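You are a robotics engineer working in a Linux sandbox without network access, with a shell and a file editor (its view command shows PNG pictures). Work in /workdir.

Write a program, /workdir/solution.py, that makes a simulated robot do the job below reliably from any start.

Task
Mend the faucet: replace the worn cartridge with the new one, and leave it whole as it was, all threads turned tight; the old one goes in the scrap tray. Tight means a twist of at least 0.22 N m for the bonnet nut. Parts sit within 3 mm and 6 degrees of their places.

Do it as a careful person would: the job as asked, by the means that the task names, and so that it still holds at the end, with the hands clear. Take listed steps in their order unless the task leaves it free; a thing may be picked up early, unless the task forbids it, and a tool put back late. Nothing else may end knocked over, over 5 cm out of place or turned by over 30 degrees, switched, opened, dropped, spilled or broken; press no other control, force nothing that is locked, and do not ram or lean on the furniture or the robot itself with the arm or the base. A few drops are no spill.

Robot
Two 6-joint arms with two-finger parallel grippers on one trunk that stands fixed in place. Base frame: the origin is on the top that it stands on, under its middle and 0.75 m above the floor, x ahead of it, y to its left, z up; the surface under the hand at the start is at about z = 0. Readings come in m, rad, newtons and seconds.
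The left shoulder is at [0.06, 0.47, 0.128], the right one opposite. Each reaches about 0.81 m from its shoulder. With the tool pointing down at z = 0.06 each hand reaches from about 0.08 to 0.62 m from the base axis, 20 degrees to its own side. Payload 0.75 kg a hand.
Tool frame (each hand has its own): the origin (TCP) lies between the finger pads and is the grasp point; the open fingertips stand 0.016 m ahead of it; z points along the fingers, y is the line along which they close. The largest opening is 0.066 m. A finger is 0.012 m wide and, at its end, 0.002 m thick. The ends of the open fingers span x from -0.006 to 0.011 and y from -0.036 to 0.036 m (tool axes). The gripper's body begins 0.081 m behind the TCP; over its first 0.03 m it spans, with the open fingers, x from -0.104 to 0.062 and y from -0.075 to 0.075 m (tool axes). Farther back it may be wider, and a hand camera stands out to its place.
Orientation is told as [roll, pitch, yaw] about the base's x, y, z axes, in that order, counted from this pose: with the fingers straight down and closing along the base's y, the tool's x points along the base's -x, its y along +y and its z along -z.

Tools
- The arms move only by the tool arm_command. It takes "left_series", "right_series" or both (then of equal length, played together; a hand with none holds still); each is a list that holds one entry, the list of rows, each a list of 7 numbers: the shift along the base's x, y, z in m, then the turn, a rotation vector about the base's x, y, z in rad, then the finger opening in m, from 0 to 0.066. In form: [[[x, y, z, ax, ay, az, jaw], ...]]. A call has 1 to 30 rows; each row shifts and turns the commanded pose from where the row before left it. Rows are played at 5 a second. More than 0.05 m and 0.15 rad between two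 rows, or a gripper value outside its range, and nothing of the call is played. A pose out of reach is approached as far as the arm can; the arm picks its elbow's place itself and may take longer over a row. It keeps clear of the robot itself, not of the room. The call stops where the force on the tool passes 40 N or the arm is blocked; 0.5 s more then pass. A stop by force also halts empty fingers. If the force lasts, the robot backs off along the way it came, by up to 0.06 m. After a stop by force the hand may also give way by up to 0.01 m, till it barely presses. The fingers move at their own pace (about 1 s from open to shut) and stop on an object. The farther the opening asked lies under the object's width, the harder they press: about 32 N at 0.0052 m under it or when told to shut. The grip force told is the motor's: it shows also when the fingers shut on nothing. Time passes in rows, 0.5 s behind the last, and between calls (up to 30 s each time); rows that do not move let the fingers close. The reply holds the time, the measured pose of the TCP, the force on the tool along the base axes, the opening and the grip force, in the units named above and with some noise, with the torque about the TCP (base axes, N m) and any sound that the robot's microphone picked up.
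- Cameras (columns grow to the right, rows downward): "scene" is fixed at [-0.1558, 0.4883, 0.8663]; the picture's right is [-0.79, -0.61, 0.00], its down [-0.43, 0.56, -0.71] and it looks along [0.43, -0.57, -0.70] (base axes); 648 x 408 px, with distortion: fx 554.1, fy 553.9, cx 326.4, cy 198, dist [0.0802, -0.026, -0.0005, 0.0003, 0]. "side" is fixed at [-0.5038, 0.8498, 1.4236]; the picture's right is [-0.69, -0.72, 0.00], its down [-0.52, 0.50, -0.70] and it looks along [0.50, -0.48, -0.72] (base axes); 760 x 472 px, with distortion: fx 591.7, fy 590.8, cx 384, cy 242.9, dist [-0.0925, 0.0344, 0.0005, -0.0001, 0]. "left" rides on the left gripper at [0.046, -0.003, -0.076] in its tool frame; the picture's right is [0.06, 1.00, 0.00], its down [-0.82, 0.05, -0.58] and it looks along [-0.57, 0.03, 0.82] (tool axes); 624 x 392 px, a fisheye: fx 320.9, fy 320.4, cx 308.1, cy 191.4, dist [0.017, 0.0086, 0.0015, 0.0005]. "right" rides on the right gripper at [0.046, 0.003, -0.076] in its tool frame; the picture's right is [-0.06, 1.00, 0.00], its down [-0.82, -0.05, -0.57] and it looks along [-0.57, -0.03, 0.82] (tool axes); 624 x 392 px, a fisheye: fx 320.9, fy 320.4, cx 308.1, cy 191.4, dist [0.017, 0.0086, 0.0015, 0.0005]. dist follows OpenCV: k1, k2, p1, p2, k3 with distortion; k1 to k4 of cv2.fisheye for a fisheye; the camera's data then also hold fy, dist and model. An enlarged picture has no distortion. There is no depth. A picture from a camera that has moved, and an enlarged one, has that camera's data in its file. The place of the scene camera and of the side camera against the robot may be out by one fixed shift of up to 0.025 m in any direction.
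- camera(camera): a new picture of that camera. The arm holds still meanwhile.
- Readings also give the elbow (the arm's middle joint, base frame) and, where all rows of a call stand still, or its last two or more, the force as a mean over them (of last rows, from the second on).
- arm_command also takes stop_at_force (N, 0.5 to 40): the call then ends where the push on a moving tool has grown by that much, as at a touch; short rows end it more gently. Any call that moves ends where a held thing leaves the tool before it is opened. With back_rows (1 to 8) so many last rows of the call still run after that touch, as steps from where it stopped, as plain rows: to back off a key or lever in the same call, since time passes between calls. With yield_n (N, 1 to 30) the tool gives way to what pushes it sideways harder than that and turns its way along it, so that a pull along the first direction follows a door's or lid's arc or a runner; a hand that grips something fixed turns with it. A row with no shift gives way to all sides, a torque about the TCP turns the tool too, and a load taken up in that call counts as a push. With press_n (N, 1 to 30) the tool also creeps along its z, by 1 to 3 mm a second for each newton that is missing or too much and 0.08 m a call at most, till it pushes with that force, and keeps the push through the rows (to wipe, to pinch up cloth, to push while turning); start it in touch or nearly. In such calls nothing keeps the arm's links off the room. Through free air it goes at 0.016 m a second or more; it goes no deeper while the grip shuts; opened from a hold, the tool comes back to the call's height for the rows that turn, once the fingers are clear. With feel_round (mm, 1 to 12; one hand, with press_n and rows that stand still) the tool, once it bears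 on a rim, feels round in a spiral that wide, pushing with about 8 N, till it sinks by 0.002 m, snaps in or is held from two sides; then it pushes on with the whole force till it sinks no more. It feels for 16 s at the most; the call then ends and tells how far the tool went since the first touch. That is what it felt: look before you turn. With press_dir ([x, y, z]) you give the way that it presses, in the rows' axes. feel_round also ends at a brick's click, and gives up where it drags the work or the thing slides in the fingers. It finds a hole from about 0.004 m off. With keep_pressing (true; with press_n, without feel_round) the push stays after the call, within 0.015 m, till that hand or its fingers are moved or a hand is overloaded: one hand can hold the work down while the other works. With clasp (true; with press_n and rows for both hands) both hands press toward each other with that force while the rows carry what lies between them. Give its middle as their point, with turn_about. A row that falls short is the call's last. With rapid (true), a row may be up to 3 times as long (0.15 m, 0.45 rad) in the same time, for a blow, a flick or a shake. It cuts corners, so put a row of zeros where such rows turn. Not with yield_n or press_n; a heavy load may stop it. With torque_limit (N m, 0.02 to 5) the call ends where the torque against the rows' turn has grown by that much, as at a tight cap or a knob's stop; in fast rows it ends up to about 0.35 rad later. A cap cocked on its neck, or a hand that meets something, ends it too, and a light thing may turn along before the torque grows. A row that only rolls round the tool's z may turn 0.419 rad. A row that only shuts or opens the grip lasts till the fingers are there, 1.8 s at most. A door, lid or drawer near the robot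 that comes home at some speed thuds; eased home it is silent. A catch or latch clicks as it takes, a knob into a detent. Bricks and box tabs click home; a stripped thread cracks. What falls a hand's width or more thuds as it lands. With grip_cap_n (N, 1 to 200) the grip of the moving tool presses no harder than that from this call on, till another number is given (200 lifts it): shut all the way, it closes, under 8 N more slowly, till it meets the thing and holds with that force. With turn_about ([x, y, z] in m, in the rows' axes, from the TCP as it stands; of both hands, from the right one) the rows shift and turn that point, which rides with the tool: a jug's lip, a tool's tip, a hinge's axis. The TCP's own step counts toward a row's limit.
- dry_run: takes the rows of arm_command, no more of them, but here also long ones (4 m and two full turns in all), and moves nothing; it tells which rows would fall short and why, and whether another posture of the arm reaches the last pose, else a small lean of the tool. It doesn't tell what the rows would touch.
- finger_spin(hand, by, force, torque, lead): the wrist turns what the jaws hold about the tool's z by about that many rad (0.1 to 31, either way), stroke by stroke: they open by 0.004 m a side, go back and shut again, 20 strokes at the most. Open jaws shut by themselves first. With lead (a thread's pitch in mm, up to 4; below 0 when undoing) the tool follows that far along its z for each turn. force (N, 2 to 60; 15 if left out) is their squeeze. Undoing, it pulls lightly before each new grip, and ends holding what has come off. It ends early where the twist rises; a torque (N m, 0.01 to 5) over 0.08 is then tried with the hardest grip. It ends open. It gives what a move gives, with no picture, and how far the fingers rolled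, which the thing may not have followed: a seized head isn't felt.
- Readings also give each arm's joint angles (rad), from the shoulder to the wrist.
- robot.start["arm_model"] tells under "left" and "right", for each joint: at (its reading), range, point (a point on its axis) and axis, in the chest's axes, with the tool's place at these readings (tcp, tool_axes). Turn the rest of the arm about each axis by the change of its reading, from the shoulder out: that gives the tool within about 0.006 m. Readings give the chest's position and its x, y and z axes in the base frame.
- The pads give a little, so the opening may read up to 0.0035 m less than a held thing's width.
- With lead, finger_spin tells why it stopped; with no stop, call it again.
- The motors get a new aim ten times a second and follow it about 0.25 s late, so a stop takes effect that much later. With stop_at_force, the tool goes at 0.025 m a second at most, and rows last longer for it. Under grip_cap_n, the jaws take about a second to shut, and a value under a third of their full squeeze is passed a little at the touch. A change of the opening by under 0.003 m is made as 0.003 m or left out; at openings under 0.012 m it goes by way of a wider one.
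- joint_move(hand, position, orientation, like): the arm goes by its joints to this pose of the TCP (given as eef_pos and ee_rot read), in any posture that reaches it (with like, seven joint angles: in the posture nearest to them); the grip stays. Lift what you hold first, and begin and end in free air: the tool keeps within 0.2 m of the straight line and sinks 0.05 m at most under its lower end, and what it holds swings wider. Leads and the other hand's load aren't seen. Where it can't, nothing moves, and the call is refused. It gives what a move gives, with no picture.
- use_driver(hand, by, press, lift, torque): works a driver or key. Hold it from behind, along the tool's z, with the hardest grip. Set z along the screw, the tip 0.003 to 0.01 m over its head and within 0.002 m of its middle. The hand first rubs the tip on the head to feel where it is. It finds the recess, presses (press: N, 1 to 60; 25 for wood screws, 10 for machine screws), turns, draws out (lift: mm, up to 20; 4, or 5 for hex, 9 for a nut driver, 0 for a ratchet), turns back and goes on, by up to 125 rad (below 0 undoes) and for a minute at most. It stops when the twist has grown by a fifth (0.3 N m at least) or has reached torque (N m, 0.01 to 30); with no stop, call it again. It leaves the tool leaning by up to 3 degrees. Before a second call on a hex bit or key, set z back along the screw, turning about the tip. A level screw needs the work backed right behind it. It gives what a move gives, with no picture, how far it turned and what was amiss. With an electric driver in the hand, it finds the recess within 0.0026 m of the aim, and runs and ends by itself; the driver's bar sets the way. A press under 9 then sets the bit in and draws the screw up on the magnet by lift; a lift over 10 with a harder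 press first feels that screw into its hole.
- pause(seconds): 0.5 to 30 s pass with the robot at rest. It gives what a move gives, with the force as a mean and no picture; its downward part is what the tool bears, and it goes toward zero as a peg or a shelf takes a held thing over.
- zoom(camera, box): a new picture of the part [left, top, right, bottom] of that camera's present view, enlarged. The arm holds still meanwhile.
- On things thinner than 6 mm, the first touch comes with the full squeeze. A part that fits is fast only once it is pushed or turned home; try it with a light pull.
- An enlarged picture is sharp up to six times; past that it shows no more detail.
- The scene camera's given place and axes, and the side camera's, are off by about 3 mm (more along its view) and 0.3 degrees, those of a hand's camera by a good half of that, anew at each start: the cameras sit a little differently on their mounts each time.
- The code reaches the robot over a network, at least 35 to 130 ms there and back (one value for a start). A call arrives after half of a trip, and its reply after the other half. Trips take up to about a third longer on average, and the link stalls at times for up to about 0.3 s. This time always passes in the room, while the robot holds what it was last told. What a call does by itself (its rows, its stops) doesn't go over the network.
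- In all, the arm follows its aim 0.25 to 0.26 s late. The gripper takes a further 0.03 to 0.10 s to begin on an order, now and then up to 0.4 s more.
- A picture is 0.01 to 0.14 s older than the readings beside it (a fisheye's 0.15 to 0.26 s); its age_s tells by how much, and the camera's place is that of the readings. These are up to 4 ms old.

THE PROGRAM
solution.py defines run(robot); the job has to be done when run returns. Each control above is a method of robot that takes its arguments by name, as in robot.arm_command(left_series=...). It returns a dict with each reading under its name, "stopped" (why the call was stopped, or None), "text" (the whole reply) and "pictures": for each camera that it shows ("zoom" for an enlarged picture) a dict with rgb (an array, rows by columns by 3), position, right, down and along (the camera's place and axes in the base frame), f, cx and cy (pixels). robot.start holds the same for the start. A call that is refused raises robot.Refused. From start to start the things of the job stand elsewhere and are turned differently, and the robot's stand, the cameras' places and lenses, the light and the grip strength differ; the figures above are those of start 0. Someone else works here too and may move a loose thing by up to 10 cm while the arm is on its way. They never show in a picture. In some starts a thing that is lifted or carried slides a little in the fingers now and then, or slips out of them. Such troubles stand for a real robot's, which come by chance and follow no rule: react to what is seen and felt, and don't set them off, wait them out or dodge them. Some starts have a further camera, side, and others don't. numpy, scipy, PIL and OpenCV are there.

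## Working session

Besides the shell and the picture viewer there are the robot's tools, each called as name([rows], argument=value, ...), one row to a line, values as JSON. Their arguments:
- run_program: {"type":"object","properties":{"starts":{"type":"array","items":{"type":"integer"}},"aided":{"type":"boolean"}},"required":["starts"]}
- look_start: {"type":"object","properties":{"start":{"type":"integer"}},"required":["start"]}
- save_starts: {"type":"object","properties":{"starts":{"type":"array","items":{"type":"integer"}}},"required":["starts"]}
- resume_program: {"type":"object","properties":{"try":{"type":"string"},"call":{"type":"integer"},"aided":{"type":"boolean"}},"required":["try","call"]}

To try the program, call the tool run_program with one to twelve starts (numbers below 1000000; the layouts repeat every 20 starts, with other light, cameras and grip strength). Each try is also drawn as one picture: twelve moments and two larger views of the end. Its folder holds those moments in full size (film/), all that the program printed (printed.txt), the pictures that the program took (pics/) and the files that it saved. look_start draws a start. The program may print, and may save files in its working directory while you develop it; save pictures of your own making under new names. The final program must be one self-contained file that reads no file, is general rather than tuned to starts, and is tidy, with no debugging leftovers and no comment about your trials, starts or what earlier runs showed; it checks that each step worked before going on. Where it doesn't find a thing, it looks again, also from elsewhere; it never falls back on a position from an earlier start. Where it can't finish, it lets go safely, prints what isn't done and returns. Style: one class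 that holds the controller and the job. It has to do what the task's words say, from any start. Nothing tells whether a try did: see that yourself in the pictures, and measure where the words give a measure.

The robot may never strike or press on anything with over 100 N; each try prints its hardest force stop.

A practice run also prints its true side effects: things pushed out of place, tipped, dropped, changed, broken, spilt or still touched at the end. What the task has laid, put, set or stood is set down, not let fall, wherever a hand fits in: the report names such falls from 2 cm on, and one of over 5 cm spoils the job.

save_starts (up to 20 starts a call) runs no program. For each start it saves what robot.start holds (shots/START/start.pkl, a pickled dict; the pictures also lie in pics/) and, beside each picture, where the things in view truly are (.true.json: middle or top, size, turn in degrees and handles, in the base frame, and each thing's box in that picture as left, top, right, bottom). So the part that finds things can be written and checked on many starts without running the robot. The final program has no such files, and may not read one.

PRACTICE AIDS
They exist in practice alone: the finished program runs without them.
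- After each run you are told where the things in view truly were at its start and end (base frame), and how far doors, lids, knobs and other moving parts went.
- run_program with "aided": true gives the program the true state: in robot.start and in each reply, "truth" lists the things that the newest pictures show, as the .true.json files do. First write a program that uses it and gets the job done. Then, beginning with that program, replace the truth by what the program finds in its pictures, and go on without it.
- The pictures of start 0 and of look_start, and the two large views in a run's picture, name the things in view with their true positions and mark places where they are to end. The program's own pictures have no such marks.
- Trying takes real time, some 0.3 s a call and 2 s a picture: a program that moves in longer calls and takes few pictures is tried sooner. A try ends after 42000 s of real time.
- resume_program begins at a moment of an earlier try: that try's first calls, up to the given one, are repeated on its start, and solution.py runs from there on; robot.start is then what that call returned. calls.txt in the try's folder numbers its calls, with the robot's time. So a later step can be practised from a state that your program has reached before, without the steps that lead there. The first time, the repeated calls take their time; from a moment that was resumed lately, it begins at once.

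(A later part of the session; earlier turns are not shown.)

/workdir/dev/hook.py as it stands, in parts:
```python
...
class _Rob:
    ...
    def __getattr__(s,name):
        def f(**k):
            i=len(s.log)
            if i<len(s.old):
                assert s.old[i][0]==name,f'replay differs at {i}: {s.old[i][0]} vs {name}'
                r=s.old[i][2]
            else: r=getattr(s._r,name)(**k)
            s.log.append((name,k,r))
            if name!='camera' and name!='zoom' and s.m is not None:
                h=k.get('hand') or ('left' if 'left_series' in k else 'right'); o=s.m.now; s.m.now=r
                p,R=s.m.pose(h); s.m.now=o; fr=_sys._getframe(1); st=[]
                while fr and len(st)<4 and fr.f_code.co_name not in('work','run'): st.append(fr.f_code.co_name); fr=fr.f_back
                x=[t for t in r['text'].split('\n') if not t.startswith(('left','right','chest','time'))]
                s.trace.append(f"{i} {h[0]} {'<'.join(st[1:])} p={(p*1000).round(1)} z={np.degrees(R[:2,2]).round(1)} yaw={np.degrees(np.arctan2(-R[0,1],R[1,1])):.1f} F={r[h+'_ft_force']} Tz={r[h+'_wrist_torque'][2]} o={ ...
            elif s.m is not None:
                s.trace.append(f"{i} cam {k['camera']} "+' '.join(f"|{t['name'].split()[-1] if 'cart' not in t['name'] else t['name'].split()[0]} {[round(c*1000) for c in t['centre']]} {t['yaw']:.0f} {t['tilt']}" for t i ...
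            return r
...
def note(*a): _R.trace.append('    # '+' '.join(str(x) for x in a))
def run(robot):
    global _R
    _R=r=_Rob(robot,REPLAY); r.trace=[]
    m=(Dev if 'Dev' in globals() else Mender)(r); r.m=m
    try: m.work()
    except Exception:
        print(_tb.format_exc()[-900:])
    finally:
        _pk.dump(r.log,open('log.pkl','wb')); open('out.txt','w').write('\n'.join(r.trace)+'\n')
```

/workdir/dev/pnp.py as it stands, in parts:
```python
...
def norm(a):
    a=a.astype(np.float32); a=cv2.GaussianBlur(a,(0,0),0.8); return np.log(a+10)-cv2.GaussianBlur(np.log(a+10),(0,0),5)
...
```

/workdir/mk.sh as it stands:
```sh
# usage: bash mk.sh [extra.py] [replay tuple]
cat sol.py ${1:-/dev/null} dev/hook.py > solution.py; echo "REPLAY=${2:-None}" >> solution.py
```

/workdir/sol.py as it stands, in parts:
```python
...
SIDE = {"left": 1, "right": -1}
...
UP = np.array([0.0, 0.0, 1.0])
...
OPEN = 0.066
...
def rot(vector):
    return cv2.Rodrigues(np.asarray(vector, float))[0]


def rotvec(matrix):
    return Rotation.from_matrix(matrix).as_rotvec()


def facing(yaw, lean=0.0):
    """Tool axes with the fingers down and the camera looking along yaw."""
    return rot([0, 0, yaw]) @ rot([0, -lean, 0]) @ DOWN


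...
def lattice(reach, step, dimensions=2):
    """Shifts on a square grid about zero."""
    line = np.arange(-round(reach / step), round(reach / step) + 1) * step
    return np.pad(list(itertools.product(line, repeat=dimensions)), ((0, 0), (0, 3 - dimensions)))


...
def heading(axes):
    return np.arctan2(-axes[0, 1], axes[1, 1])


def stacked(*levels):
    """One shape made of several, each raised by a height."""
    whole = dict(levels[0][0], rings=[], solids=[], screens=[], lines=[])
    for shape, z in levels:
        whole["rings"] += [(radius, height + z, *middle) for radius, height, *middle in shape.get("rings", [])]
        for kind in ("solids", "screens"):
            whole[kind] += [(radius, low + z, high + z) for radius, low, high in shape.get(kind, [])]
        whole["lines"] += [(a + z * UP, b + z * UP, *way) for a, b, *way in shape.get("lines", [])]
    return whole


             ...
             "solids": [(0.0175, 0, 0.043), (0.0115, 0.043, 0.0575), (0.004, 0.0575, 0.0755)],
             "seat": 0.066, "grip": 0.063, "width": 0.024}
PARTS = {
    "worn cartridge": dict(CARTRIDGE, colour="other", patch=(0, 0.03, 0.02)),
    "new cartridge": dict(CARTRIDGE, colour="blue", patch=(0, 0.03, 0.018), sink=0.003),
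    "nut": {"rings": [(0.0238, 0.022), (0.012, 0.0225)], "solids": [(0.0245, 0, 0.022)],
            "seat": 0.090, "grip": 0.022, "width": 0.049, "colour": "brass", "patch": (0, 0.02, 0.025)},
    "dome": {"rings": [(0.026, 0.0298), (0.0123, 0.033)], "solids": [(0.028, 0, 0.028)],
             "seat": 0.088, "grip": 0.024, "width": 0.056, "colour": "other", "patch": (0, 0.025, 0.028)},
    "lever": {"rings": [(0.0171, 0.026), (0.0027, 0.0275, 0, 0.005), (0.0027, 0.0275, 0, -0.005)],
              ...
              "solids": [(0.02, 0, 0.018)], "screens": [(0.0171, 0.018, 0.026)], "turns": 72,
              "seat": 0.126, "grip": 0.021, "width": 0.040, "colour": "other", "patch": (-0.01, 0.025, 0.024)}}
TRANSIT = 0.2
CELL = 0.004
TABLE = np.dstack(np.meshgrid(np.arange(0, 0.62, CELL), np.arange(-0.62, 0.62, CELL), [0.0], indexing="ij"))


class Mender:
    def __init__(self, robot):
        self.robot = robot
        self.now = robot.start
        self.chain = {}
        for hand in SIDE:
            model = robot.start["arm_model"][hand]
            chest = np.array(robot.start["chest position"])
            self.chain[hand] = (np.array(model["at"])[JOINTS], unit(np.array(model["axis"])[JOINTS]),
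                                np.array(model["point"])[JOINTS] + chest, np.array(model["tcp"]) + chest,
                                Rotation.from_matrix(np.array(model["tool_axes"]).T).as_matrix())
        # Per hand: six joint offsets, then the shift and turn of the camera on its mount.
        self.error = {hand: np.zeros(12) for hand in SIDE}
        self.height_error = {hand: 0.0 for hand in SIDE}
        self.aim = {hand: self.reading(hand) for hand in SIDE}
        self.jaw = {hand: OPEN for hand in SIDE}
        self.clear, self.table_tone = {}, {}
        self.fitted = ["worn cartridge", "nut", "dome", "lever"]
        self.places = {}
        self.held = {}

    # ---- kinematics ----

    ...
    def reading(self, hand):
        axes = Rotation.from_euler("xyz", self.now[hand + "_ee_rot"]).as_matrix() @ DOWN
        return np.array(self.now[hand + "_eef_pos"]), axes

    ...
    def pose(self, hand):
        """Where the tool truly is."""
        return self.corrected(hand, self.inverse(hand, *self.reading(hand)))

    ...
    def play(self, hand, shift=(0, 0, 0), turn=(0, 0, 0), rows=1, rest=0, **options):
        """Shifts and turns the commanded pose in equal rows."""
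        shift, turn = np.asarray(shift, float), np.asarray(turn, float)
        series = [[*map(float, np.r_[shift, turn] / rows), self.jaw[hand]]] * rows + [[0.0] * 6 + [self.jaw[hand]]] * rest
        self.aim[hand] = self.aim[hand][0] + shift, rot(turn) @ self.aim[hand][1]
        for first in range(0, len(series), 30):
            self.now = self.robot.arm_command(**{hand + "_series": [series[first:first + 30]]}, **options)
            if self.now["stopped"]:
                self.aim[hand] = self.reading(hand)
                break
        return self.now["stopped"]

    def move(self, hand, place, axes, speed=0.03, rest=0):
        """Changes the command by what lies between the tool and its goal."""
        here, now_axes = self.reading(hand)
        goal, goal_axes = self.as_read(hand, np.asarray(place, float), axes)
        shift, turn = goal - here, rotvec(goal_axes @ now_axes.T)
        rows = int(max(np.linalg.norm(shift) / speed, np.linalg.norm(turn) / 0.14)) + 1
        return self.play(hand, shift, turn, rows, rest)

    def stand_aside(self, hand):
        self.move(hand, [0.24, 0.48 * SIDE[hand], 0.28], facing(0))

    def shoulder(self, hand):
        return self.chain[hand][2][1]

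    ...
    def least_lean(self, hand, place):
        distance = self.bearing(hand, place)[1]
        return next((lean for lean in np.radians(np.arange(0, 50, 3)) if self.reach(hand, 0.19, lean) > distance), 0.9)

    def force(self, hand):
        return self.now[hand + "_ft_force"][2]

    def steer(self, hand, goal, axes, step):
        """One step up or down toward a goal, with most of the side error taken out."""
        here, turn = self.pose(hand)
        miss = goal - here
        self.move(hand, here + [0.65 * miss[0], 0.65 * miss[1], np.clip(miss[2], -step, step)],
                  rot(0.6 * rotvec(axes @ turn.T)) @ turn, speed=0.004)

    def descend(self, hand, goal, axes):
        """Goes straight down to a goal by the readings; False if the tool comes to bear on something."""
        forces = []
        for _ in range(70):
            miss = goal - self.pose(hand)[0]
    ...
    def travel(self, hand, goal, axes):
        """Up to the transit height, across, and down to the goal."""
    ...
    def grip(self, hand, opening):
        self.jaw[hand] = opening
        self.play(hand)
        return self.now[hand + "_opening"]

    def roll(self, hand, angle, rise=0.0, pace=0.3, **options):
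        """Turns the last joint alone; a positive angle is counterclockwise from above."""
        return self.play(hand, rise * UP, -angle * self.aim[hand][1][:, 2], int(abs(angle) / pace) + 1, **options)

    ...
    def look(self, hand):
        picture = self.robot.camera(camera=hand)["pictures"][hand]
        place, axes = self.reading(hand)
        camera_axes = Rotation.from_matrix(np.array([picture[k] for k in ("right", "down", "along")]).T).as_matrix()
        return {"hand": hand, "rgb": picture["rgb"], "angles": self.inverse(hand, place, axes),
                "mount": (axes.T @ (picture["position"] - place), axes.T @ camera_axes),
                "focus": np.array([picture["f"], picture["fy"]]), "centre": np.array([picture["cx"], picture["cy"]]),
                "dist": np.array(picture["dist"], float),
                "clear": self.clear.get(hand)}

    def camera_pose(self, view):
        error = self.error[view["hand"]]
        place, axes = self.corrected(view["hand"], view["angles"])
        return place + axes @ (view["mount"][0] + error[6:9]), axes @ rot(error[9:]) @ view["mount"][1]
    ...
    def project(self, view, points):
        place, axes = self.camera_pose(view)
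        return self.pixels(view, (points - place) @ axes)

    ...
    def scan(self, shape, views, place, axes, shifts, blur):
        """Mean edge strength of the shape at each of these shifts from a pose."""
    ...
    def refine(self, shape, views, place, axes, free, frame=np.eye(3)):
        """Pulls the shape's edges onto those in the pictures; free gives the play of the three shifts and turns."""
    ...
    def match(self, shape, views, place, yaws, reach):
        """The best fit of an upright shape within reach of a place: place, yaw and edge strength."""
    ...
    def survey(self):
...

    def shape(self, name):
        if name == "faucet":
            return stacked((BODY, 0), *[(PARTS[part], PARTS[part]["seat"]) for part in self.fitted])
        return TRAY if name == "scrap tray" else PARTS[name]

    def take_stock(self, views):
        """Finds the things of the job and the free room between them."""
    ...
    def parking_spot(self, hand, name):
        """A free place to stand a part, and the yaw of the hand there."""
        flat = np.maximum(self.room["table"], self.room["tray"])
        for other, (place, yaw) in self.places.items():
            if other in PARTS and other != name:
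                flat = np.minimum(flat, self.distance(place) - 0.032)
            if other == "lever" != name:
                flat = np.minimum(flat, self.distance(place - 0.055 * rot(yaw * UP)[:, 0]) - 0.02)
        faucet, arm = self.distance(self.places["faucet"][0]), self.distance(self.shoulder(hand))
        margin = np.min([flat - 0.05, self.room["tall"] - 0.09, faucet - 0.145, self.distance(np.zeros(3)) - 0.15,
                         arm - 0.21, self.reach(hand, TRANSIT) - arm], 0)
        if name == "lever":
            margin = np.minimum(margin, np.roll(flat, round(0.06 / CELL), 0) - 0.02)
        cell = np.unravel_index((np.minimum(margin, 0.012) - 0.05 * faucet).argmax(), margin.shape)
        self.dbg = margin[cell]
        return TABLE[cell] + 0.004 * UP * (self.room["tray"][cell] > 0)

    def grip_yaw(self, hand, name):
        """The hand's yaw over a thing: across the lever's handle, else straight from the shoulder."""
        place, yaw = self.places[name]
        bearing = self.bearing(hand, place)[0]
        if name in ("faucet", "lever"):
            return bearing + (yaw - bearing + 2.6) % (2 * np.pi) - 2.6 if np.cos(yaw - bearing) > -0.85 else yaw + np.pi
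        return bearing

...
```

View /workdir/m1.png

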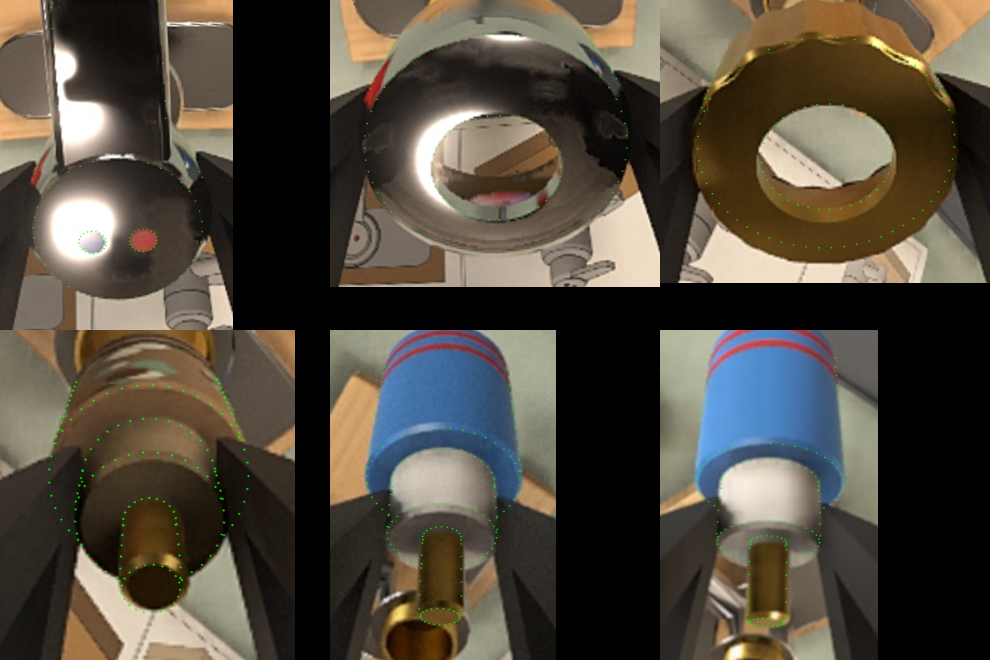

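```bash
cd /workdir; cp sol.py dev/sol_v1.py; python3 - <<'E'
s=open('sol.py').read()
head=s[:s.index('    def grip_yaw(self')]
head=head.replace('''"seat": 0.066, "grip": 0.063, "width": 0.024}''','''"seat": 0.066, "grip": 0.063, "width": 0.0225, "guided": 0.027, "clear": 0.04, "push": 30}''')
head=head.replace('''"seat": 0.090, "grip": 0.022, "width": 0.049, ''','''"seat": 0.090, "grip": 0.022, "width": 0.0482, "guided": 0.003, "clear": 0.055, "push": 12,
            ''')
head=head.replace('''"seat": 0.088, "grip": 0.024, "width": 0.056, ''','''"seat": 0.088, "grip": 0.024, "width": 0.055, "guided": 0.003, "clear": 0.06, "push": 14,
             ''')
head=head.replace('''"seat": 0.126, "grip": 0.021, "width": 0.040, ''','''"seat": 0.126, "grip": 0.019, "width": 0.0393, "guided": 0.01, "clear": 0.024, "push": 28,
              ''')
head=head.replace('TRANSIT = 0.2\n','TRANSIT = 0.2\nTHREAD, PITCH = 0.006, 0.002\nGOOD_FIT = 0.23\n')
head=head.replace('''        self.held = {}
''','''        self.held = {}
        self.slack = 0.0
''')
head=head.replace('''PARTS[part]["seat"]) for part in self.fitted])''','''self.seat(part)) for part in self.fitted])''')
head=head.replace('''    def shape(self, name):''','''    def seat(self, name):
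        return PARTS[name]["seat"] + self.slack * (name == "nut")

    def shape(self, name):''')
head=head.replace('''            if self.now["stopped"]:
                self.aim[hand] = self.reading(hand)
                break
        return self.now["stopped"]
''','''            if self.now["stopped"]:
                self.aim[hand] = self.reading(hand)
                break
        if hand in self.held:
            name = self.held[hand][0]
            if "left the tool" in (self.now["stopped"] or "") or self.now[hand + "_opening"] < PARTS[name]["width"] - 0.008:
                del self.held[hand]
                self.places[name] = None
                raise RuntimeError(f"the {name} slipped out of the fingers")
        return self.now["stopped"]
''')
head=head.replace('''        return self.play(hand, shift, turn, rows, rest)

    def stand_aside(self, hand):
        self.move(hand, [0.24, 0.48 * SIDE[hand], 0.28], facing(0))
''','''        if self.play(hand, shift, turn, rows, rest):
            raise RuntimeError(f"the {hand} hand was stopped on its way")

    def stand_aside(self, hand):
        self.travel(hand, np.array([0.24, 0.48 * SIDE[hand], 0.28]), facing(0))

    def wrist(self, hand, place=None, axes=None):
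        """How far the hand is turned counterclockwise from the line of its arm."""
        place, axes = self.pose(hand) if place is None else (place, axes)
        return wrap(heading(axes) - self.bearing(hand, place)[0])
''')
head=head.replace('''def stacked(''','''def wrap(angle):
    return (angle + np.pi) % (2 * np.pi) - np.pi


def stacked(''')
head=head.replace('''        here, turn = self.pose(hand)
        if np.linalg.norm((goal - here)[:2]) > 0.02:
            if here[2] < TRANSIT - 0.015:
                self.move(hand, [*here[:2], TRANSIT + 0.005], turn)
            if goal[2] < TRANSIT - 0.02:
                self.move(hand, [*goal[:2], TRANSIT], axes)
''','''        here, turn = self.pose(hand)
        far, swing = np.linalg.norm((goal - here)[:2]) > 0.02, self.wrist(hand, goal, axes) - self.wrist(hand)
        if (far or abs(swing) > 0.3) and here[2] < TRANSIT - 0.015:
            self.move(hand, [*here[:2], TRANSIT + 0.005], turn)
        if abs(swing) > 1.8:
            self.roll(hand, swing - np.sign(swing))
        if (far or abs(swing) > 0.3) and goal[2] < TRANSIT - 0.02:
            self.move(hand, [*goal[:2], TRANSIT], axes)
''')
head=head.replace('''        return {"hand": hand, "rgb"''','''        view = {"hand": hand, "rgb"''').replace('''                "clear": self.clear.get(hand)}
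''','''                "clear": self.clear.get(hand)}
        if hand in self.held:
            self.check_hold(view)
        return view
''')
head=head.replace('''        self.dbg = margin[cell]\n''','''        note("park", name, round(margin[cell] * 1000))\n''')
head=head.replace("if other in PARTS and other != name:","if other in PARTS and other != name:").replace("for other, (place, yaw) in self.places.items():","for other, (place, yaw) in filter(lambda item: item[1], self.places.items()):")
tail='''    def check_hold(self, view):
        """Measures how the part lies in the fingers, and hides both from what else is sought in the picture."""
        hand = view["hand"]
        name, offset, inner = self.held[hand]
        part, (here, axes) = PARTS[name], self.pose(hand)
        bare = dict(view, clear=np.ones_like(view["clear"]))
        shifts = lattice(0.01, 0.002)[:, [0, 2, 1]] @ axes.T
        tries = []
        for tilt in np.radians([0, -9, 9, -18, 18]):
            turn = axes @ rot([0, tilt, 0])
            scores = self.scan(part, [bare], here + turn @ offset, turn @ inner, shifts, 3)
            tries.append((scores.max(), here + turn @ offset + shifts[scores.argmax()], turn @ inner))
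        free = [0.003, 0.001, 0.003, 0.02, 0.08, 0.05 * ("turns" in part)]
        fits = [self.refine(part, [bare], *start, free, axes) for _, *start in sorted(tries, key=lambda entry: -entry[0])[:3]]
        place, turn, score = max(fits, key=lambda fit: fit[2])
        note("hold", name, ((axes.T @ (place - here) - offset) * 1000).round(1), np.degrees(rotvec(axes.T @ turn @ inner.T)).round(1), round(score, 2))
        if score > GOOD_FIT:
            self.held[hand] = name, offset, inner = name, axes.T @ (place - here), axes.T @ turn
        circle = np.array([rot(angle * UP)[:, 0] for angle in np.arange(0, 6.3, 0.4)])
        corners = [(radius + 0.003) * circle + z * UP for radius, *ends in part["solids"] for z in ends]
        corners += [0.005 * circle + end for line in part.get("lines", []) for end in line]
        pixels = self.project(view, here + (offset + np.concatenate(corners) @ inner.T) @ axes.T)
        view["clear"] = cv2.fillConvexPoly(view["clear"].copy(), cv2.convexHull(pixels.astype(np.int32)), 0)
        view["clear"][int(self.project(view, here + 0.014 * axes[:, 2])[1]):] = 0

    def hand_axes(self, hand, name, lean=0.0):
        """The hand's axes over a thing: across the lever's handle, else straight from the shoulder."""
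        place, yaw = self.places[name]
        bearing = self.bearing(hand, place)[0]
        if not lean and (name == "lever" or name == "faucet" and "lever" in self.fitted):
            return facing(yaw if np.cos(yaw - bearing) > -0.85 else yaw + np.pi)
        return facing(bearing, lean)

    def measure(self, name, view, reach):
        """Updates the place of a thing from one picture; False if it is not there."""
        shape, (place, yaw) = self.shape(name), self.places[name]
        found, yaw, score = self.match(shape, [view], place, yaw + np.radians([-4, 0, 4] if "turns" in shape else [0]), reach)
        note(name, (found * 1000).round(1), round(np.degrees(yaw), 1), round(score, 2))
        if score > GOOD_FIT:
            self.places[name] = np.r_[found[:2], place[2]], yaw
        return score > GOOD_FIT

    def find(self, hand, name, axes):
        """Looks at a thing from close by, past what the hand holds, and measures where it stands."""
        place = self.places[name][0]
        target = place + {"faucet": 0.1, "scrap tray": 0.02}.get(name, PARTS.get(name, {}).get("grip")) * UP
        height = target[2] + 0.065 if name in PARTS else TRANSIT
        over = target + axes[:, 2] * (height - target[2]) / axes[2, 2]
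        if hand in self.held:
            over = min((over + way * axes[:, 1] for way in (-0.06, 0.06)), key=lambda spot: self.bearing(hand, spot)[1])
        self.travel(hand, over, axes)
        view = self.look(hand)
        if not self.measure(name, view, 0.012):
            raise RuntimeError(f"the {name} is not where it stood")
        return view

    # ---- handling ----

    def close_on(self, hand, name, place, yaw, axes):
        """Lowers the open fingers round an upright part and grips it."""
        part = PARTS[name]
        goal = place + part["grip"] * UP - 0.012 * np.hypot(*axes[:2, 2]) * axes[:, 2]
        for _ in range(3):
            if self.pose(hand)[0][2] < goal[2] + 0.004:
                self.steer(hand, goal + 0.008 * UP, axes, 0.008)
                self.steer(hand, goal + 0.008 * UP, axes, 0.004)
            reached = self.descend(hand, goal, axes)
            miss = axes.T @ (self.pose(hand)[0] - goal)
            note("miss", (miss * 1000).round(1), reached)
            if reached and abs(miss[0]) < 0.0018:
                break
        width = self.grip(hand, 0.0) if reached else 0.0
        if abs(width - part["width"]) > 0.002:
            raise RuntimeError(f"the fingers did not close on the {name}")
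        here, turn = self.pose(hand)
        return name, turn.T @ (place - here) * [1, 0, 1] + [0, 1, 0] * (turn.T @ (place - goal)), turn.T @ rot(yaw * UP)

    def take(self, hand, name, lean=0.0):
        """Finds a part, on the faucet or standing loose, and grips it."""
        thing = "faucet" if name in self.fitted else name
        self.find(hand, thing, self.hand_axes(hand, thing, lean))
        place, yaw = self.places[thing]
        place, axes = place + self.seat(name) * UP * (thing == "faucet"), self.hand_axes(hand, thing, lean)
        self.move(hand, place + (PARTS[name]["grip"] + 0.035) * UP - 0.012 * np.sin(lean) * axes[:, 2], axes)
        return self.close_on(hand, name, place, yaw, axes)

    def hand_for(self, hand, place, yaw):
        """The tool pose that stands the held part upright at a place; a round part takes the yaw that suits the arm."""
        name, offset, inner = self.held[hand]
        if "turns" not in PARTS[name]:
            yaw = self.bearing(hand, place)[0] - heading(inner.T)
        axes = rot(yaw * UP) @ inner.T
        return place - axes @ offset, axes

    def relieve(self, hand):
        """Takes the push off what the hand bears on."""
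        for _ in range(10):
            if self.force(hand) < 5:
                break
            self.play(hand, np.clip(self.force(hand) / 5000, 0.0015, 0.004) * UP)

    def let_go(self, hand):
        self.relieve(hand)
        here, axes = self.pose(hand)
        self.held.pop(hand, None)
        self.grip(hand, OPEN)
        for _ in range(4):
            self.steer(hand, here + 0.05 * UP, axes, 0.011)

    def set_down(self, hand, place, yaw):
        name = self.held[hand][0]
        goal, axes = self.hand_for(hand, place, yaw)
        self.travel(hand, goal + 0.04 * UP, axes)
        self.look(hand)
        goal, axes = self.hand_for(hand, place, yaw)
        self.descend(hand, goal - 0.006 * UP, axes)
        here, axes = self.pose(hand)
        rest = here + axes @ self.held[hand][1]
        note("set", (rest * 1000).round(1))
        self.places[name] = np.r_[rest[:2], place[2]], heading(axes @ self.held[hand][2])
        self.let_go(hand)
        self.find(hand, name, axes)

    def pull_off(self, hand, twist=0.0):
        """Draws the held part straight up, twisting it to and fro if it has seals; False if it stays fast."""
        name = self.held[hand][0]
        start = self.pose(hand)[0]
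        for step in range(24):
            turn = twist * (-1) ** step * (0.5 if step == 0 else 1)
            self.play(hand, 0.004 * UP, turn * UP, int(abs(turn) / 0.14) + 1)
            rise = self.pose(hand)[0][2] - start[2]
            if rise > (0.03 if twist else 0.012):
                break
        if self.force(hand) < -13:
            self.play(hand, -(rise + 0.012) * UP, rows=8)
            return False
        self.fitted.remove(name)
        axes = self.pose(hand)[1]
        while rise < PARTS[name]["clear"]:
            rise += 0.012
            self.steer(hand, start + rise * UP, axes, 0.012)
        return True

    def put_on(self, hand):
        """Lowers the held part onto the faucet, feels for its seat and pushes it home."""
        name = self.held[hand][0]
        part = PARTS[name]
        self.find(hand, "faucet", self.hand_for(hand, *self.places["faucet"])[1])
        place, yaw = self.places["faucet"]
        goal, axes = self.hand_for(hand, place + self.seat(name) * UP, yaw)
        self.move(hand, np.r_[goal[:2], TRANSIT - 0.005], axes)
        self.descend(hand, goal, axes)
        for _ in range(3):
            note("left", ((self.pose(hand)[0] - goal) * 1000).round(1))
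            if self.pose(hand)[0][2] - goal[2] < part["guided"]:
                break
            self.play(hand, rest=2, press_n=8, feel_round=4, press_dir=[0.0, 0.0, -1.0])
            goal[:2] = self.pose(hand)[0][:2]
            self.descend(hand, goal, axes)
        else:
            raise RuntimeError(f"the {name} did not find its seat")
        for _ in range(30):
            if self.force(hand) > part["push"]:
                break
            self.play(hand, -0.002 * UP)
        note("home", ((self.pose(hand)[0] - goal) * 1000).round(1))
        self.fitted.append(name)
        del self.places[name]

    def regrip_nut(self, hand, wrist):
        """Opens, winds the wrist to this angle and takes a new, centred hold on the nut."""
        self.relieve(hand)
        self.grip(hand, OPEN)
        self.roll(hand, wrist - self.wrist(hand), 0.006)
        self.measure("faucet", self.look(hand), 0.005)
        place, yaw = self.places["faucet"]
        return self.close_on(hand, "nut", place + self.seat("nut") * UP, yaw, facing(heading(self.pose(hand)[1])))

    def turn_nut(self, hand, angle, **options):
        """Turns the gripped nut and follows its thread."""
        before = self.wrist(hand)
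        stopped = self.roll(hand, angle, angle * PITCH / (2 * np.pi), **options)
        self.slack = np.clip(self.slack + (self.wrist(hand) - before) * PITCH / (2 * np.pi), 0, THREAD)
        return stopped

    def unscrew(self, hand):
        for stroke in range(9):
            self.regrip_nut(hand, -2.4)
            self.turn_nut(hand, 4.8)
            if stroke >= 4:
                self.held[hand] = self.regrip_nut(hand, 0.0)
                if self.pull_off(hand):
                    return
                del self.held[hand]
        raise RuntimeError("the nut does not come off")

    def tighten(self, hand):
        """Runs the nut down its thread and draws it tight in small steps."""
        drag = 0.08
        for _ in range(9):
            self.regrip_nut(hand, 2.4)
            self.play(hand, -0.002 * UP)
            while self.wrist(hand) > -1.6:
                if not self.turn_nut(hand, -2.1 - self.wrist(hand), pace=0.12, torque_limit=0.15):
                    drag = np.clip(self.now[hand + "_wrist_torque"][2], 0.03, 0.2)
                    break
                for step in range(16):
                    self.roll(hand, -0.04, rest=2)
                    twist = self.now[hand + "_wrist_torque"][2] - drag
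                    if twist > 0.36 or step == 15 and twist > 0.27:
                        note("tight", twist, drag, self.slack)
                        self.roll(hand, 0.08)
                        self.slack = 0.0
                        return
                    if step > 8 and twist < 0.1:
                        break
        raise RuntimeError("the nut does not get tight")

    # ---- the job ----

    def choose(self, name):
        """The hand for a part and the lean that it needs; the other hand stands aside."""
        faucet = self.places["faucet"][0]
        hand = {"worn cartridge": "right", "new cartridge": "left"}.get(name, "left" if faucet[1] > 0 else "right")
        other = "left" if hand == "right" else "right"
        if self.pose(other)[0][1] * SIDE[other] < 0.45:
            self.stand_aside(other)
        return hand, self.least_lean(hand, faucet) if "cartridge" in name else 0.0

    def remove(self, name):
        hand, lean = self.choose(name)
        hold = self.take(hand, name, lean)
        if name == "nut":
            self.unscrew(hand)
        else:
            self.held[hand] = hold
            if not self.pull_off(hand, 0.5 * (name == "worn cartridge")):
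                raise RuntimeError(f"the {name} does not come off")
        if name == "worn cartridge":
            self.find(hand, "scrap tray", self.hand_for(hand, *self.places["scrap tray"])[1])
            self.set_down(hand, self.places["scrap tray"][0] * [1, 1, 0] + 0.004 * UP, 0.0)
        else:
            self.set_down(hand, self.parking_spot(hand, name), 0.0)

    def fit(self, name):
        hand, lean = self.choose(name)
        self.held[hand] = self.take(hand, name, lean)
        here, axes = self.pose(hand)
        self.move(hand, here + 0.03 * UP, axes, speed=0.01)
        self.put_on(hand)
        if name == "nut":
            del self.held[hand]
            self.tighten(hand)
        self.let_go(hand)
        view = self.find(hand, "faucet", self.hand_axes(hand, "faucet", lean))
        place, yaw = self.places["faucet"]
        seat = place + self.seat(name) * UP
        found, axes, score = self.refine(PARTS[name], [view], seat, rot(yaw * UP), [0.001, 0.001, 0.004, 0, 0, 0.1 * (name == "lever")])
        note("seated", name, ((found - seat) * 1000).round(1), round(np.degrees(wrap(heading(axes) - yaw)), 1), round(score, 2))

    def work(self):
        self.take_stock(self.survey())
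        note(self.height_error, self.places)
        for name in ("lever", "dome", "nut", "worn cartridge"):
            self.remove(name)
        for name in ("new cartridge", "nut", "dome", "lever"):
            self.fit(name)
        for hand in SIDE:
            self.stand_aside(hand)


def run(robot):
    Mender(robot).work()
'''
open('sol.py','w').write(head+tail)
E
sed -i "s/print(_tb.format_exc()\[-900:\])/x=_tb.format_exc().split('\\\\n'); r.trace.append('    # '+'\\\\n'.join(x)); print(len(r.log),x[-2][:150])/" dev/hook.py
sed -i "s/if not t.startswith(('left','right','chest','time'))/if not t.startswith(('left','right','chest','time','stops so'))/" dev/hook.py
bash mk.sh; python3 -c "import solution"; grep -n format_exc dev/hook.py
```

```text
36:        x=_tb.format_exc().split('\n'); r.trace.append('    # '+'\n'.join(x)); print(len(r.log),x[-2][:150])
```

run_program(starts=[0,9,16], aided=true)

```text
start 0: the program ran to its end; ended at 693 s after 580 calls; force stops 0; side effects: none; picture: runs/018_start0/film.png
truly, at the start (base frame, m): spare faucet middle [0.339, -0.077, 0.05], turned -90.0 degrees; new cartridge middle [0.307, 0.145, 0.042], turned 156.0 degrees; trim dome middle [0.368, -0.077, 0.105], turned -90.0 degrees; mixer lever middle [0.342, -0.077, 0.144], turned -90.0 degrees; scrap tray top [0.368, -0.296, 0.004], turned -90.0 degrees; orange t-shirt middle [0.436, 0.453, 0.036], its own corners (two of the hem, then the upper outer ends) [[0.44, 0.374, 0.005], [0.432, 0.446, 0.005], [0.534, 0.502, 0.005], [0.359, 0.398, 0.005]], the middle of its top edge [0.459, 0.537, 0.009], 21% lying open; washing tub middle [0.445, 0.45, 0.035], turned -90.0 degrees; scrap tray middle [0.368, -0.296, 0.013], turned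 -90.0 degrees; faucet leaflet middle [0.566, -0.048, 0.133], turned -87.0 degrees; parts tray middle [0.351, 0.206, 0.005], turned -94.0 degrees
truly, at the end (base frame, m): spare faucet middle [0.341, -0.085, 0.05], turned -94.0 degrees; new cartridge middle [0.37, -0.087, 0.104], turned 147.0 degrees; trim dome middle [0.37, -0.087, 0.105], turned -93.0 degrees; bonnet nut middle [0.37, -0.087, 0.102], turned 160.0 degrees; mixer lever middle [0.344, -0.084, 0.144], turned -95.0 degrees; worn cartridge middle [0.367, -0.296, 0.042], turned -116.0 degrees; scrap tray top [0.369, -0.296, 0.004], turned -90.0 degrees; orange t-shirt middle [0.436, 0.453, 0.036], its own corners (two of the hem, then the upper outer ends) [[0.44, 0.374, 0.005], [0.432, 0.446, 0.005], [0.534, 0.502, 0.005], [0.359, 0.398, 0.005]], the middle of its top edge [0.459, 0.537, 0.009], 21% lying open; washing tub middle [0.445, 0.45, 0.035], turned -90.0 degrees; scrap tray middle [0.369, -0.296, 0.013], turned -90.0 degrees; parts tray middle [0.351, 0.206, 0.005], turned -94.0 degrees

start 9: the program ran to its end; ended at 723 s after 583 calls; force stops 0; side effects: none; picture: runs/018_start9/film.png
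truly, at the start (base frame, m): spare faucet middle [0.345, -0.103, 0.05], turned -116.0 degrees; new cartridge middle [0.381, 0.093, 0.042], turned 47.0 degrees; trim dome middle [0.372, -0.116, 0.105], turned -116.0 degrees; mixer lever middle [0.348, -0.104, 0.144], turned -116.0 degrees; scrap tray top [0.329, -0.339, 0.004], turned -96.0 degrees; orange t-shirt middle [0.436, 0.403, 0.036], its own corners (two of the hem, then the upper outer ends) [[0.44, 0.324, 0.005], [0.432, 0.396, 0.005], [0.534, 0.452, 0.005], [0.359, 0.348, 0.005]], the middle of its top edge [0.459, 0.487, 0.009], 21% lying open; washing tub middle [0.445, 0.4, 0.035], turned -90.0 degrees; scrap tray middle [0.329, -0.339, 0.013], turned -96.0 degrees; faucet leaflet middle [0.579, -0.084, 0.133], turned -89.0 degrees; parts tray middle [0.362, 0.152, 0.005], turned -89.0 degrees
truly, at the end (base frame, m): spare faucet middle [0.347, -0.108, 0.05], turned -119.0 degrees; new cartridge middle [0.373, -0.122, 0.104], turned 34.0 degrees; trim dome middle [0.373, -0.123, 0.105], turned -118.0 degrees; bonnet nut middle [0.373, -0.122, 0.102], turned 142.0 degrees; mixer lever middle [0.35, -0.109, 0.144], turned -119.0 degrees; worn cartridge middle [0.33, -0.339, 0.042], turned -142.0 degrees; scrap tray top [0.329, -0.339, 0.004], turned -96.0 degrees; orange t-shirt middle [0.436, 0.403, 0.036], its own corners (two of the hem, then the upper outer ends) [[0.44, 0.324, 0.005], [0.432, 0.396, 0.005], [0.534, 0.452, 0.005], [0.359, 0.348, 0.005]], the middle of its top edge [0.459, 0.487, 0.009], 21% lying open; scrap tray middle [0.329, -0.339, 0.013], turned -96.0 degrees; washing tub middle [0.445, 0.4, 0.035], turned -90.0 degrees; parts tray middle [0.362, 0.152, 0.005], turned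 -89.0 degrees

start 16: the program ran to its end; ended at 711 s after 591 calls; force stops 0; side effects: none; picture: runs/018_start16/film.png
truly, at the start (base frame, m): spare faucet middle [0.206, -0.004, 0.05], turned -137.0 degrees; new cartridge middle [0.284, 0.21, 0.042], turned 99.0 degrees; trim dome middle [0.226, -0.025, 0.105], turned -137.0 degrees; mixer lever middle [0.208, -0.006, 0.144], turned -137.0 degrees; scrap tray top [0.266, -0.256, 0.004], turned -93.0 degrees; faucet leaflet middle [0.483, 0.04, 0.133], turned -85.0 degrees; scrap tray middle [0.266, -0.256, 0.013], turned -93.0 degrees; parts tray middle [0.244, 0.25, 0.005], turned -96.0 degrees
truly, at the end (base frame, m): spare faucet middle [0.207, -0.01, 0.05], turned -140.0 degrees; new cartridge middle [0.226, -0.033, 0.104], turned 74.0 degrees; trim dome middle [0.226, -0.033, 0.105], turned -142.0 degrees; bonnet nut middle [0.226, -0.032, 0.102], turned 127.0 degrees; mixer lever middle [0.211, -0.011, 0.145], turned -145.0 degrees; worn cartridge middle [0.266, -0.255, 0.042], turned -165.0 degrees; scrap tray top [0.266, -0.256, 0.004], turned -93.0 degrees; orange t-shirt middle [0.336, 0.503, 0.036], its own corners (two of the hem, then the upper outer ends) [[0.34, 0.424, 0.005], [0.332, 0.496, 0.005], [0.434, 0.552, 0.005], [0.259, 0.448, 0.005]], the middle of its top edge [0.359, 0.587, 0.009], 21% lying open; washing tub middle [0.345, 0.5, 0.035], turned -90.0 degrees; scrap tray middle [0.266, -0.256, 0.013], turned -93.0 degrees; parts tray middle [0.244, 0.25, 0.005], turned -96.0 degrees
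```

```bash
cd /workdir; cat > dev/notes.sh <<'E'
# compact notes of a run
grep -E '^    #|heard|stopped|first touch' runs/$1/out.txt | grep -v "np.float64" | sed -E 's/^    # //; s/ +/ /g; s/\[ /[/g; s/z=\[[^]]*\] //; s/the commanded pose is now the measured one//' | cut -c1-${2:-210} | awk '{printf "%s%s", $0, (length($0)>60?"\n":" | ")}'; echo
E
bash dev/notes.sh 018_start16 330; echo; tail -32 runs/018_start16/out.txt | cut -c1-150
```

```text
faucet [226.2 -23.1 0. ] -46.2 0.4 | miss [-0.5 0.2 -0.9] True | 58 r pull_off<remove p=[225.7 -26.4 150. ] yaw=-46.6 F=[-2.0, -7.1, -6.3] Tz=-0.01 o=0.0394 ['heard: pop']
park lever 12 | hold lever [-1.3 0.9 2.4] [0.1 0.4 0.2] 0.45 | set [127.9 -151.6 -2.3] | lever [127.6 -151.4 -0.5] -1.0 0.4 | faucet [225.5 -26.1 0.1] -47.7 0.44 | miss [0.7 0.7 -0.4] True | park dome 13 | hold dome [-1. 0.9 1.5] [0. -1.5 -0. ] 0.38 | set [148.5 -243.1 -1.3] | dome [148. -245. -0.6] -48.4 0.36 | faucet [225.2 -26.1 0.1] -47.7 0.46 | miss [0.3 -1.5 -0. ] True | faucet [225.9 -26. 0.2] -48.4 0.39 | miss [0.4 1.4 -0.4] True | faucet [225.7 -26.8 1.2] -49.2 0.4 | miss [-0.3 -1.1 1.4] True | faucet [225.7 -26.8 0.1] -48.6 0.38 | miss [-0.4 -0.3 0.2] True | faucet [225.3 -29.5 0.3] -50.2 0.39 | miss [0.8 -0.6 -0.3] True | faucet [225.5 -30.1 1.3] -48.7 0.36 | miss [1.1 0.2 -0.9] True | faucet [224.4 -30.2 0.8] -50.5 0.35 | miss [0.5 -0.2 -0.7] True | park nut 12 | hold nut [-3.4 1.3 -6.2] [-0.1 -11.7 0. ] 0.41 | set [387.9 -267.2 -2.1] | nut [387.5 -267.7 -0.6] -88.9 0.5 | faucet [224.9 -29.9 0.3] -49.3 0.44 | miss [-0.5 -0.4 0.2] True | hold worn cartridge [-3.6 0.8 8.1] [0.3 -0.3 0. ] 0.3 | scrap tray [264.1 -253.2 -3.6] 177.4 0.48 | hold worn cartridge [0.4 0. -0.5] [-0.3 0.1 0. ] 0.31 | set [265.5 -253.3 -2.2] | worn cartridge [265.5 -253.1 4.2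] -72.2 0.43 | new cartridge [282.8 211.3 3.4] 0.0 0.5 | miss [0.1 -0.4 0.1] True | hold new cartridge [2.4 -0.1 7.9] [0.3 7.8 0. ] 0.29 | faucet [224.8 -30.9 -0.4] -48.7 0.37 | left [0.6 0. 21.3] | home [1.8 -3.1 -8.3] | faucet [224.5 -29.7 1.2] -49.3 0.46 | seated new cartridge [-0.3 0.3 1.3] 0.0 0.49 | nut [387.8 -267.6 -0.9] -88.9 0.49 | miss [0.2 0.4 -0.5] True | hold nut [-1.3 0.9 1.9] [0.2 -1.4 -0. ] 0.4 | faucet [224.7 -29.3 -0.2] -49.0 0.42 | left [0.3 -0.1 -0.4] | home [0.4 -0.3 -1.3] | faucet [225. -30.4 0.5] -48.5 0.43 | miss [-0.3 -0.9 -0.9] True | faucet [225.1 -31.1 0.4] -48.5 0.47 | miss [-0.8 -0.2 -0.4] True | faucet [225. -30.9 0.5] -48.6 0.44 | miss [0.1 0.3 0.9] True | faucet [225.5 -31.2 -0.1] -48.3 0.39 | miss [-0.3 -0.6 -0.5] True | faucet [225.2 -31.1 0.5] -48.4 0.46 | miss [-0.8 -0.8 -0.8] True | 465 r roll<turn_nut<tighten p=[224.8 -31.1 111.2] yaw=124.8 F=[-1.5, -2.2, -5.5] Tz=-0.01 o=0.0476 ['stopped in row 14 (right hand): the torque grew by the amount asked; ']
tight 0.37 0.08 0.0 | faucet [225.1 -31.1 0.2] -49.8 0.47 | seated nut [0.1 0.3 -1. ] 0.0 0.37 | dome [147.9 -245. -1.1] -48.4 0.36 | miss [-0. -0.1 -0.5] True | hold dome [-1.3 0.5 1. ] [0.8 -1.9 0. ] 0.33 | faucet [225.4 -30.8 0.9] -50.2 0.39 | left [-0.1 0. -0.4] | home [0.1 0.7 -2.1] | faucet [225. -31.2 0.2] -49.9 0.46 | seated dome [0. 0.4 -1.7] 0.0 0.41 | lever [127.4 -151.5 -0.5] -1.2 0.38 | miss [1.3 -0.3 -0.2] True | hold lever [-0.5 0.5 1.6] [0.5 -0.4 -0.7] 0.42 | faucet [225. -31.2 0.2] -50.1 0.38 | left [1. -0.6 0.1] | home [-2.2 3.2 -9.1] | faucet [225.6 -31.2 0.6] -49.4 0.38 | seated lever [0.3 0. -0.2] -3.8 0.44 | 

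563 r put_on<fit p=[224.4 -30.8 144.9] z=[0.5 2. ] yaw=-50.4 F=[1.6, -1.9, 15.6] Tz=0.01 o=0.0394 
564 r put_on<fit p=[224.2 -30.8 144.9] z=[0.6 2. ] yaw=-50.4 F=[1.2, -1.5, 16.8] Tz=-0.01 o=0.0394 
565 r put_on<fit p=[224.2 -30.7 144.7] z=[0.7 2.3] yaw=-50.4 F=[0.8, -2.4, 18.8] Tz=-0.01 o=0.0394 
566 r put_on<fit p=[224.3 -30.5 144.2] z=[0.7 2.5] yaw=-50.4 F=[0.6, -3.3, 19.9] Tz=0.0 o=0.0394 
567 r put_on<fit p=[224.2 -30.4 143.1] z=[0.7 2.6] yaw=-50.4 F=[-1.2, -4.3, 20.6] Tz=-0.04 o=0.0394 
568 r put_on<fit p=[223.9 -30.  141.7] z=[0.6 2.7] yaw=-50.4 F=[-1.2, -5.0, 19.5] Tz=0.02 o=0.0394 
569 r put_on<fit p=[222.4 -28.7 139.4] z=[0.6 2.8] yaw=-50.2 F=[-0.7, -1.3, 15.6] Tz=0.02 o=0.039 
570 r put_on<fit p=[221.1 -27.  137.1] z=[0.5 3.2] yaw=-50.1 F=[0.1, 0.4, 19.8] Tz=0.02 o=0.0371 
571 r put_on<fit p=[221.1 -27.  137.1] z=[0.6 3.5] yaw=-50.1 F=[-0.2, -0.4, 22.7] Tz=0.0 o=0.0371 
572 r put_on<fit p=[221.1 -27.  137.1] z=[0.6 3.7] yaw=-50.0 F=[1.0, 0.7, 24.4] Tz=0.03 o=0.0371 
573 r put_on<fit p=[221.1 -27.  137.1] z=[0.7 3.8] yaw=-50.1 F=[-0.8, -3.3, 26.6] Tz=0.01 o=0.0371 
574 r put_on<fit p=[221.  -27.  137.1] z=[0.7 3.9] yaw=-50.1 F=[0.6, 0.5, 28.5] Tz=0.08 o=0.0371 
    # home [-2.2  3.2 -9.1]
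575 r relieve<let_go<fit p=[221.  -27.  137.2] z=[0.7 3.9] yaw=-50.1 F=[-0.3, -2.6, 22.2] Tz=0.04 o=0.0371 
576 r relieve<let_go<fit p=[221.1 -27.  137.2] z=[0.7 3.9] yaw=-50.1 F=[-1.7, -6.0, 14.0] Tz=0.02 o=0.0371 
577 r relieve<let_go<fit p=[221.1 -27.  137.2] z=[0.6 3.5] yaw=-50.2 F=[-1.9, -4.7, 12.1] Tz=-0.01 o=0.0371 
578 r relieve<let_go<fit p=[221.1 -27.  137.2] z=[0.5 3.4] yaw=-50.1 F=[-1.7, -5.2, 9.4] Tz=0.01 o=0.0371 
579 r relieve<let_go<fit p=[220.7 -27.7 137.4] z=[0.4 3.1] yaw=-50.1 F=[-1.2, -4.8, 5.4] Tz=0.03 o=0.0371 
580 r relieve<let_go<fit p=[220.6 -27.7 137.4] z=[0.4 2.9] yaw=-50.1 F=[-1.5, -4.4, 5.7] Tz=0.05 o=0.0371 
581 r relieve<let_go<fit p=[220.6 -27.7 137.4] z=[0.3 2.6] yaw=-50.0 F=[-2.3, -6.0, 3.1] Tz=0.02 o=0.0371 
582 r grip<let_go<fit p=[221.2 -28.1 134.7] z=[0.1 2.1] yaw=-50.1 F=[-0.1, -2.3, 0.6] Tz=0.02 o=0.0659 
583 r move<steer<let_go p=[219.6 -30.3 138.6] z=[-0.2  1.3] yaw=-50.1 F=[-1.6, -6.0, -2.5] Tz=0.02 o=0.0659 
584 r move<steer<let_go p=[220.5 -27.8 144.5] z=[-0.1  1.7] yaw=-50.1 F=[-2.0, -4.1, -4.8] Tz=0.01 o=0.0659 
585 r move<steer<let_go p=[220.8 -28.  150.8] z=[0.  1.5] yaw=-50.1 F=[1.6, 2.9, -3.7] Tz=-0.02 o=0.0659 
586 r move<steer<let_go p=[221.  -26.8 161.9] z=[0.4 2.2] yaw=-50.1 F=[0.5, 2.2, -4.7] Tz=0.0 o=0.0659 
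587 r move<travel<find p=[221.2 -30.7 210.3] z=[0.2 1.3] yaw=-49.9 F=[-3.1, -7.4, -4.8] Tz=0.0 o=0.0659 
588 cam right |faucet [207, -10, 50] -140 0 |new [226, -33, 104] 74 0 |dome [226, -33, 105] -142 0 |nut [226, -32, 102] 127 0 |lever [211, -11, 145] -
    # faucet [225.6 -31.2   0.6] -49.4 0.38
    # seated lever [ 0.3  0.  -0.2] -3.8 0.44
589 l move<travel<stand_aside p=[240.1 479.6 282.4] z=[-0.   0.1] yaw=0.0 F=[1.9, -0.9, 3.6] Tz=-0.01 o=0.0655 
590 r roll<travel<stand_aside p=[225.5 -30.4 212.4] z=[1.5 1.3] yaw=15.0 F=[1.2, 1.0, 1.0] Tz=0.0 o=0.0659 
591 r move<travel<stand_aside p=[ 238.4 -479.2  281.4] z=[-0.4  0.9] yaw=0.6 F=[-1.4, 0.9, -4.7] Tz=-0.06 o=0.0659 
```

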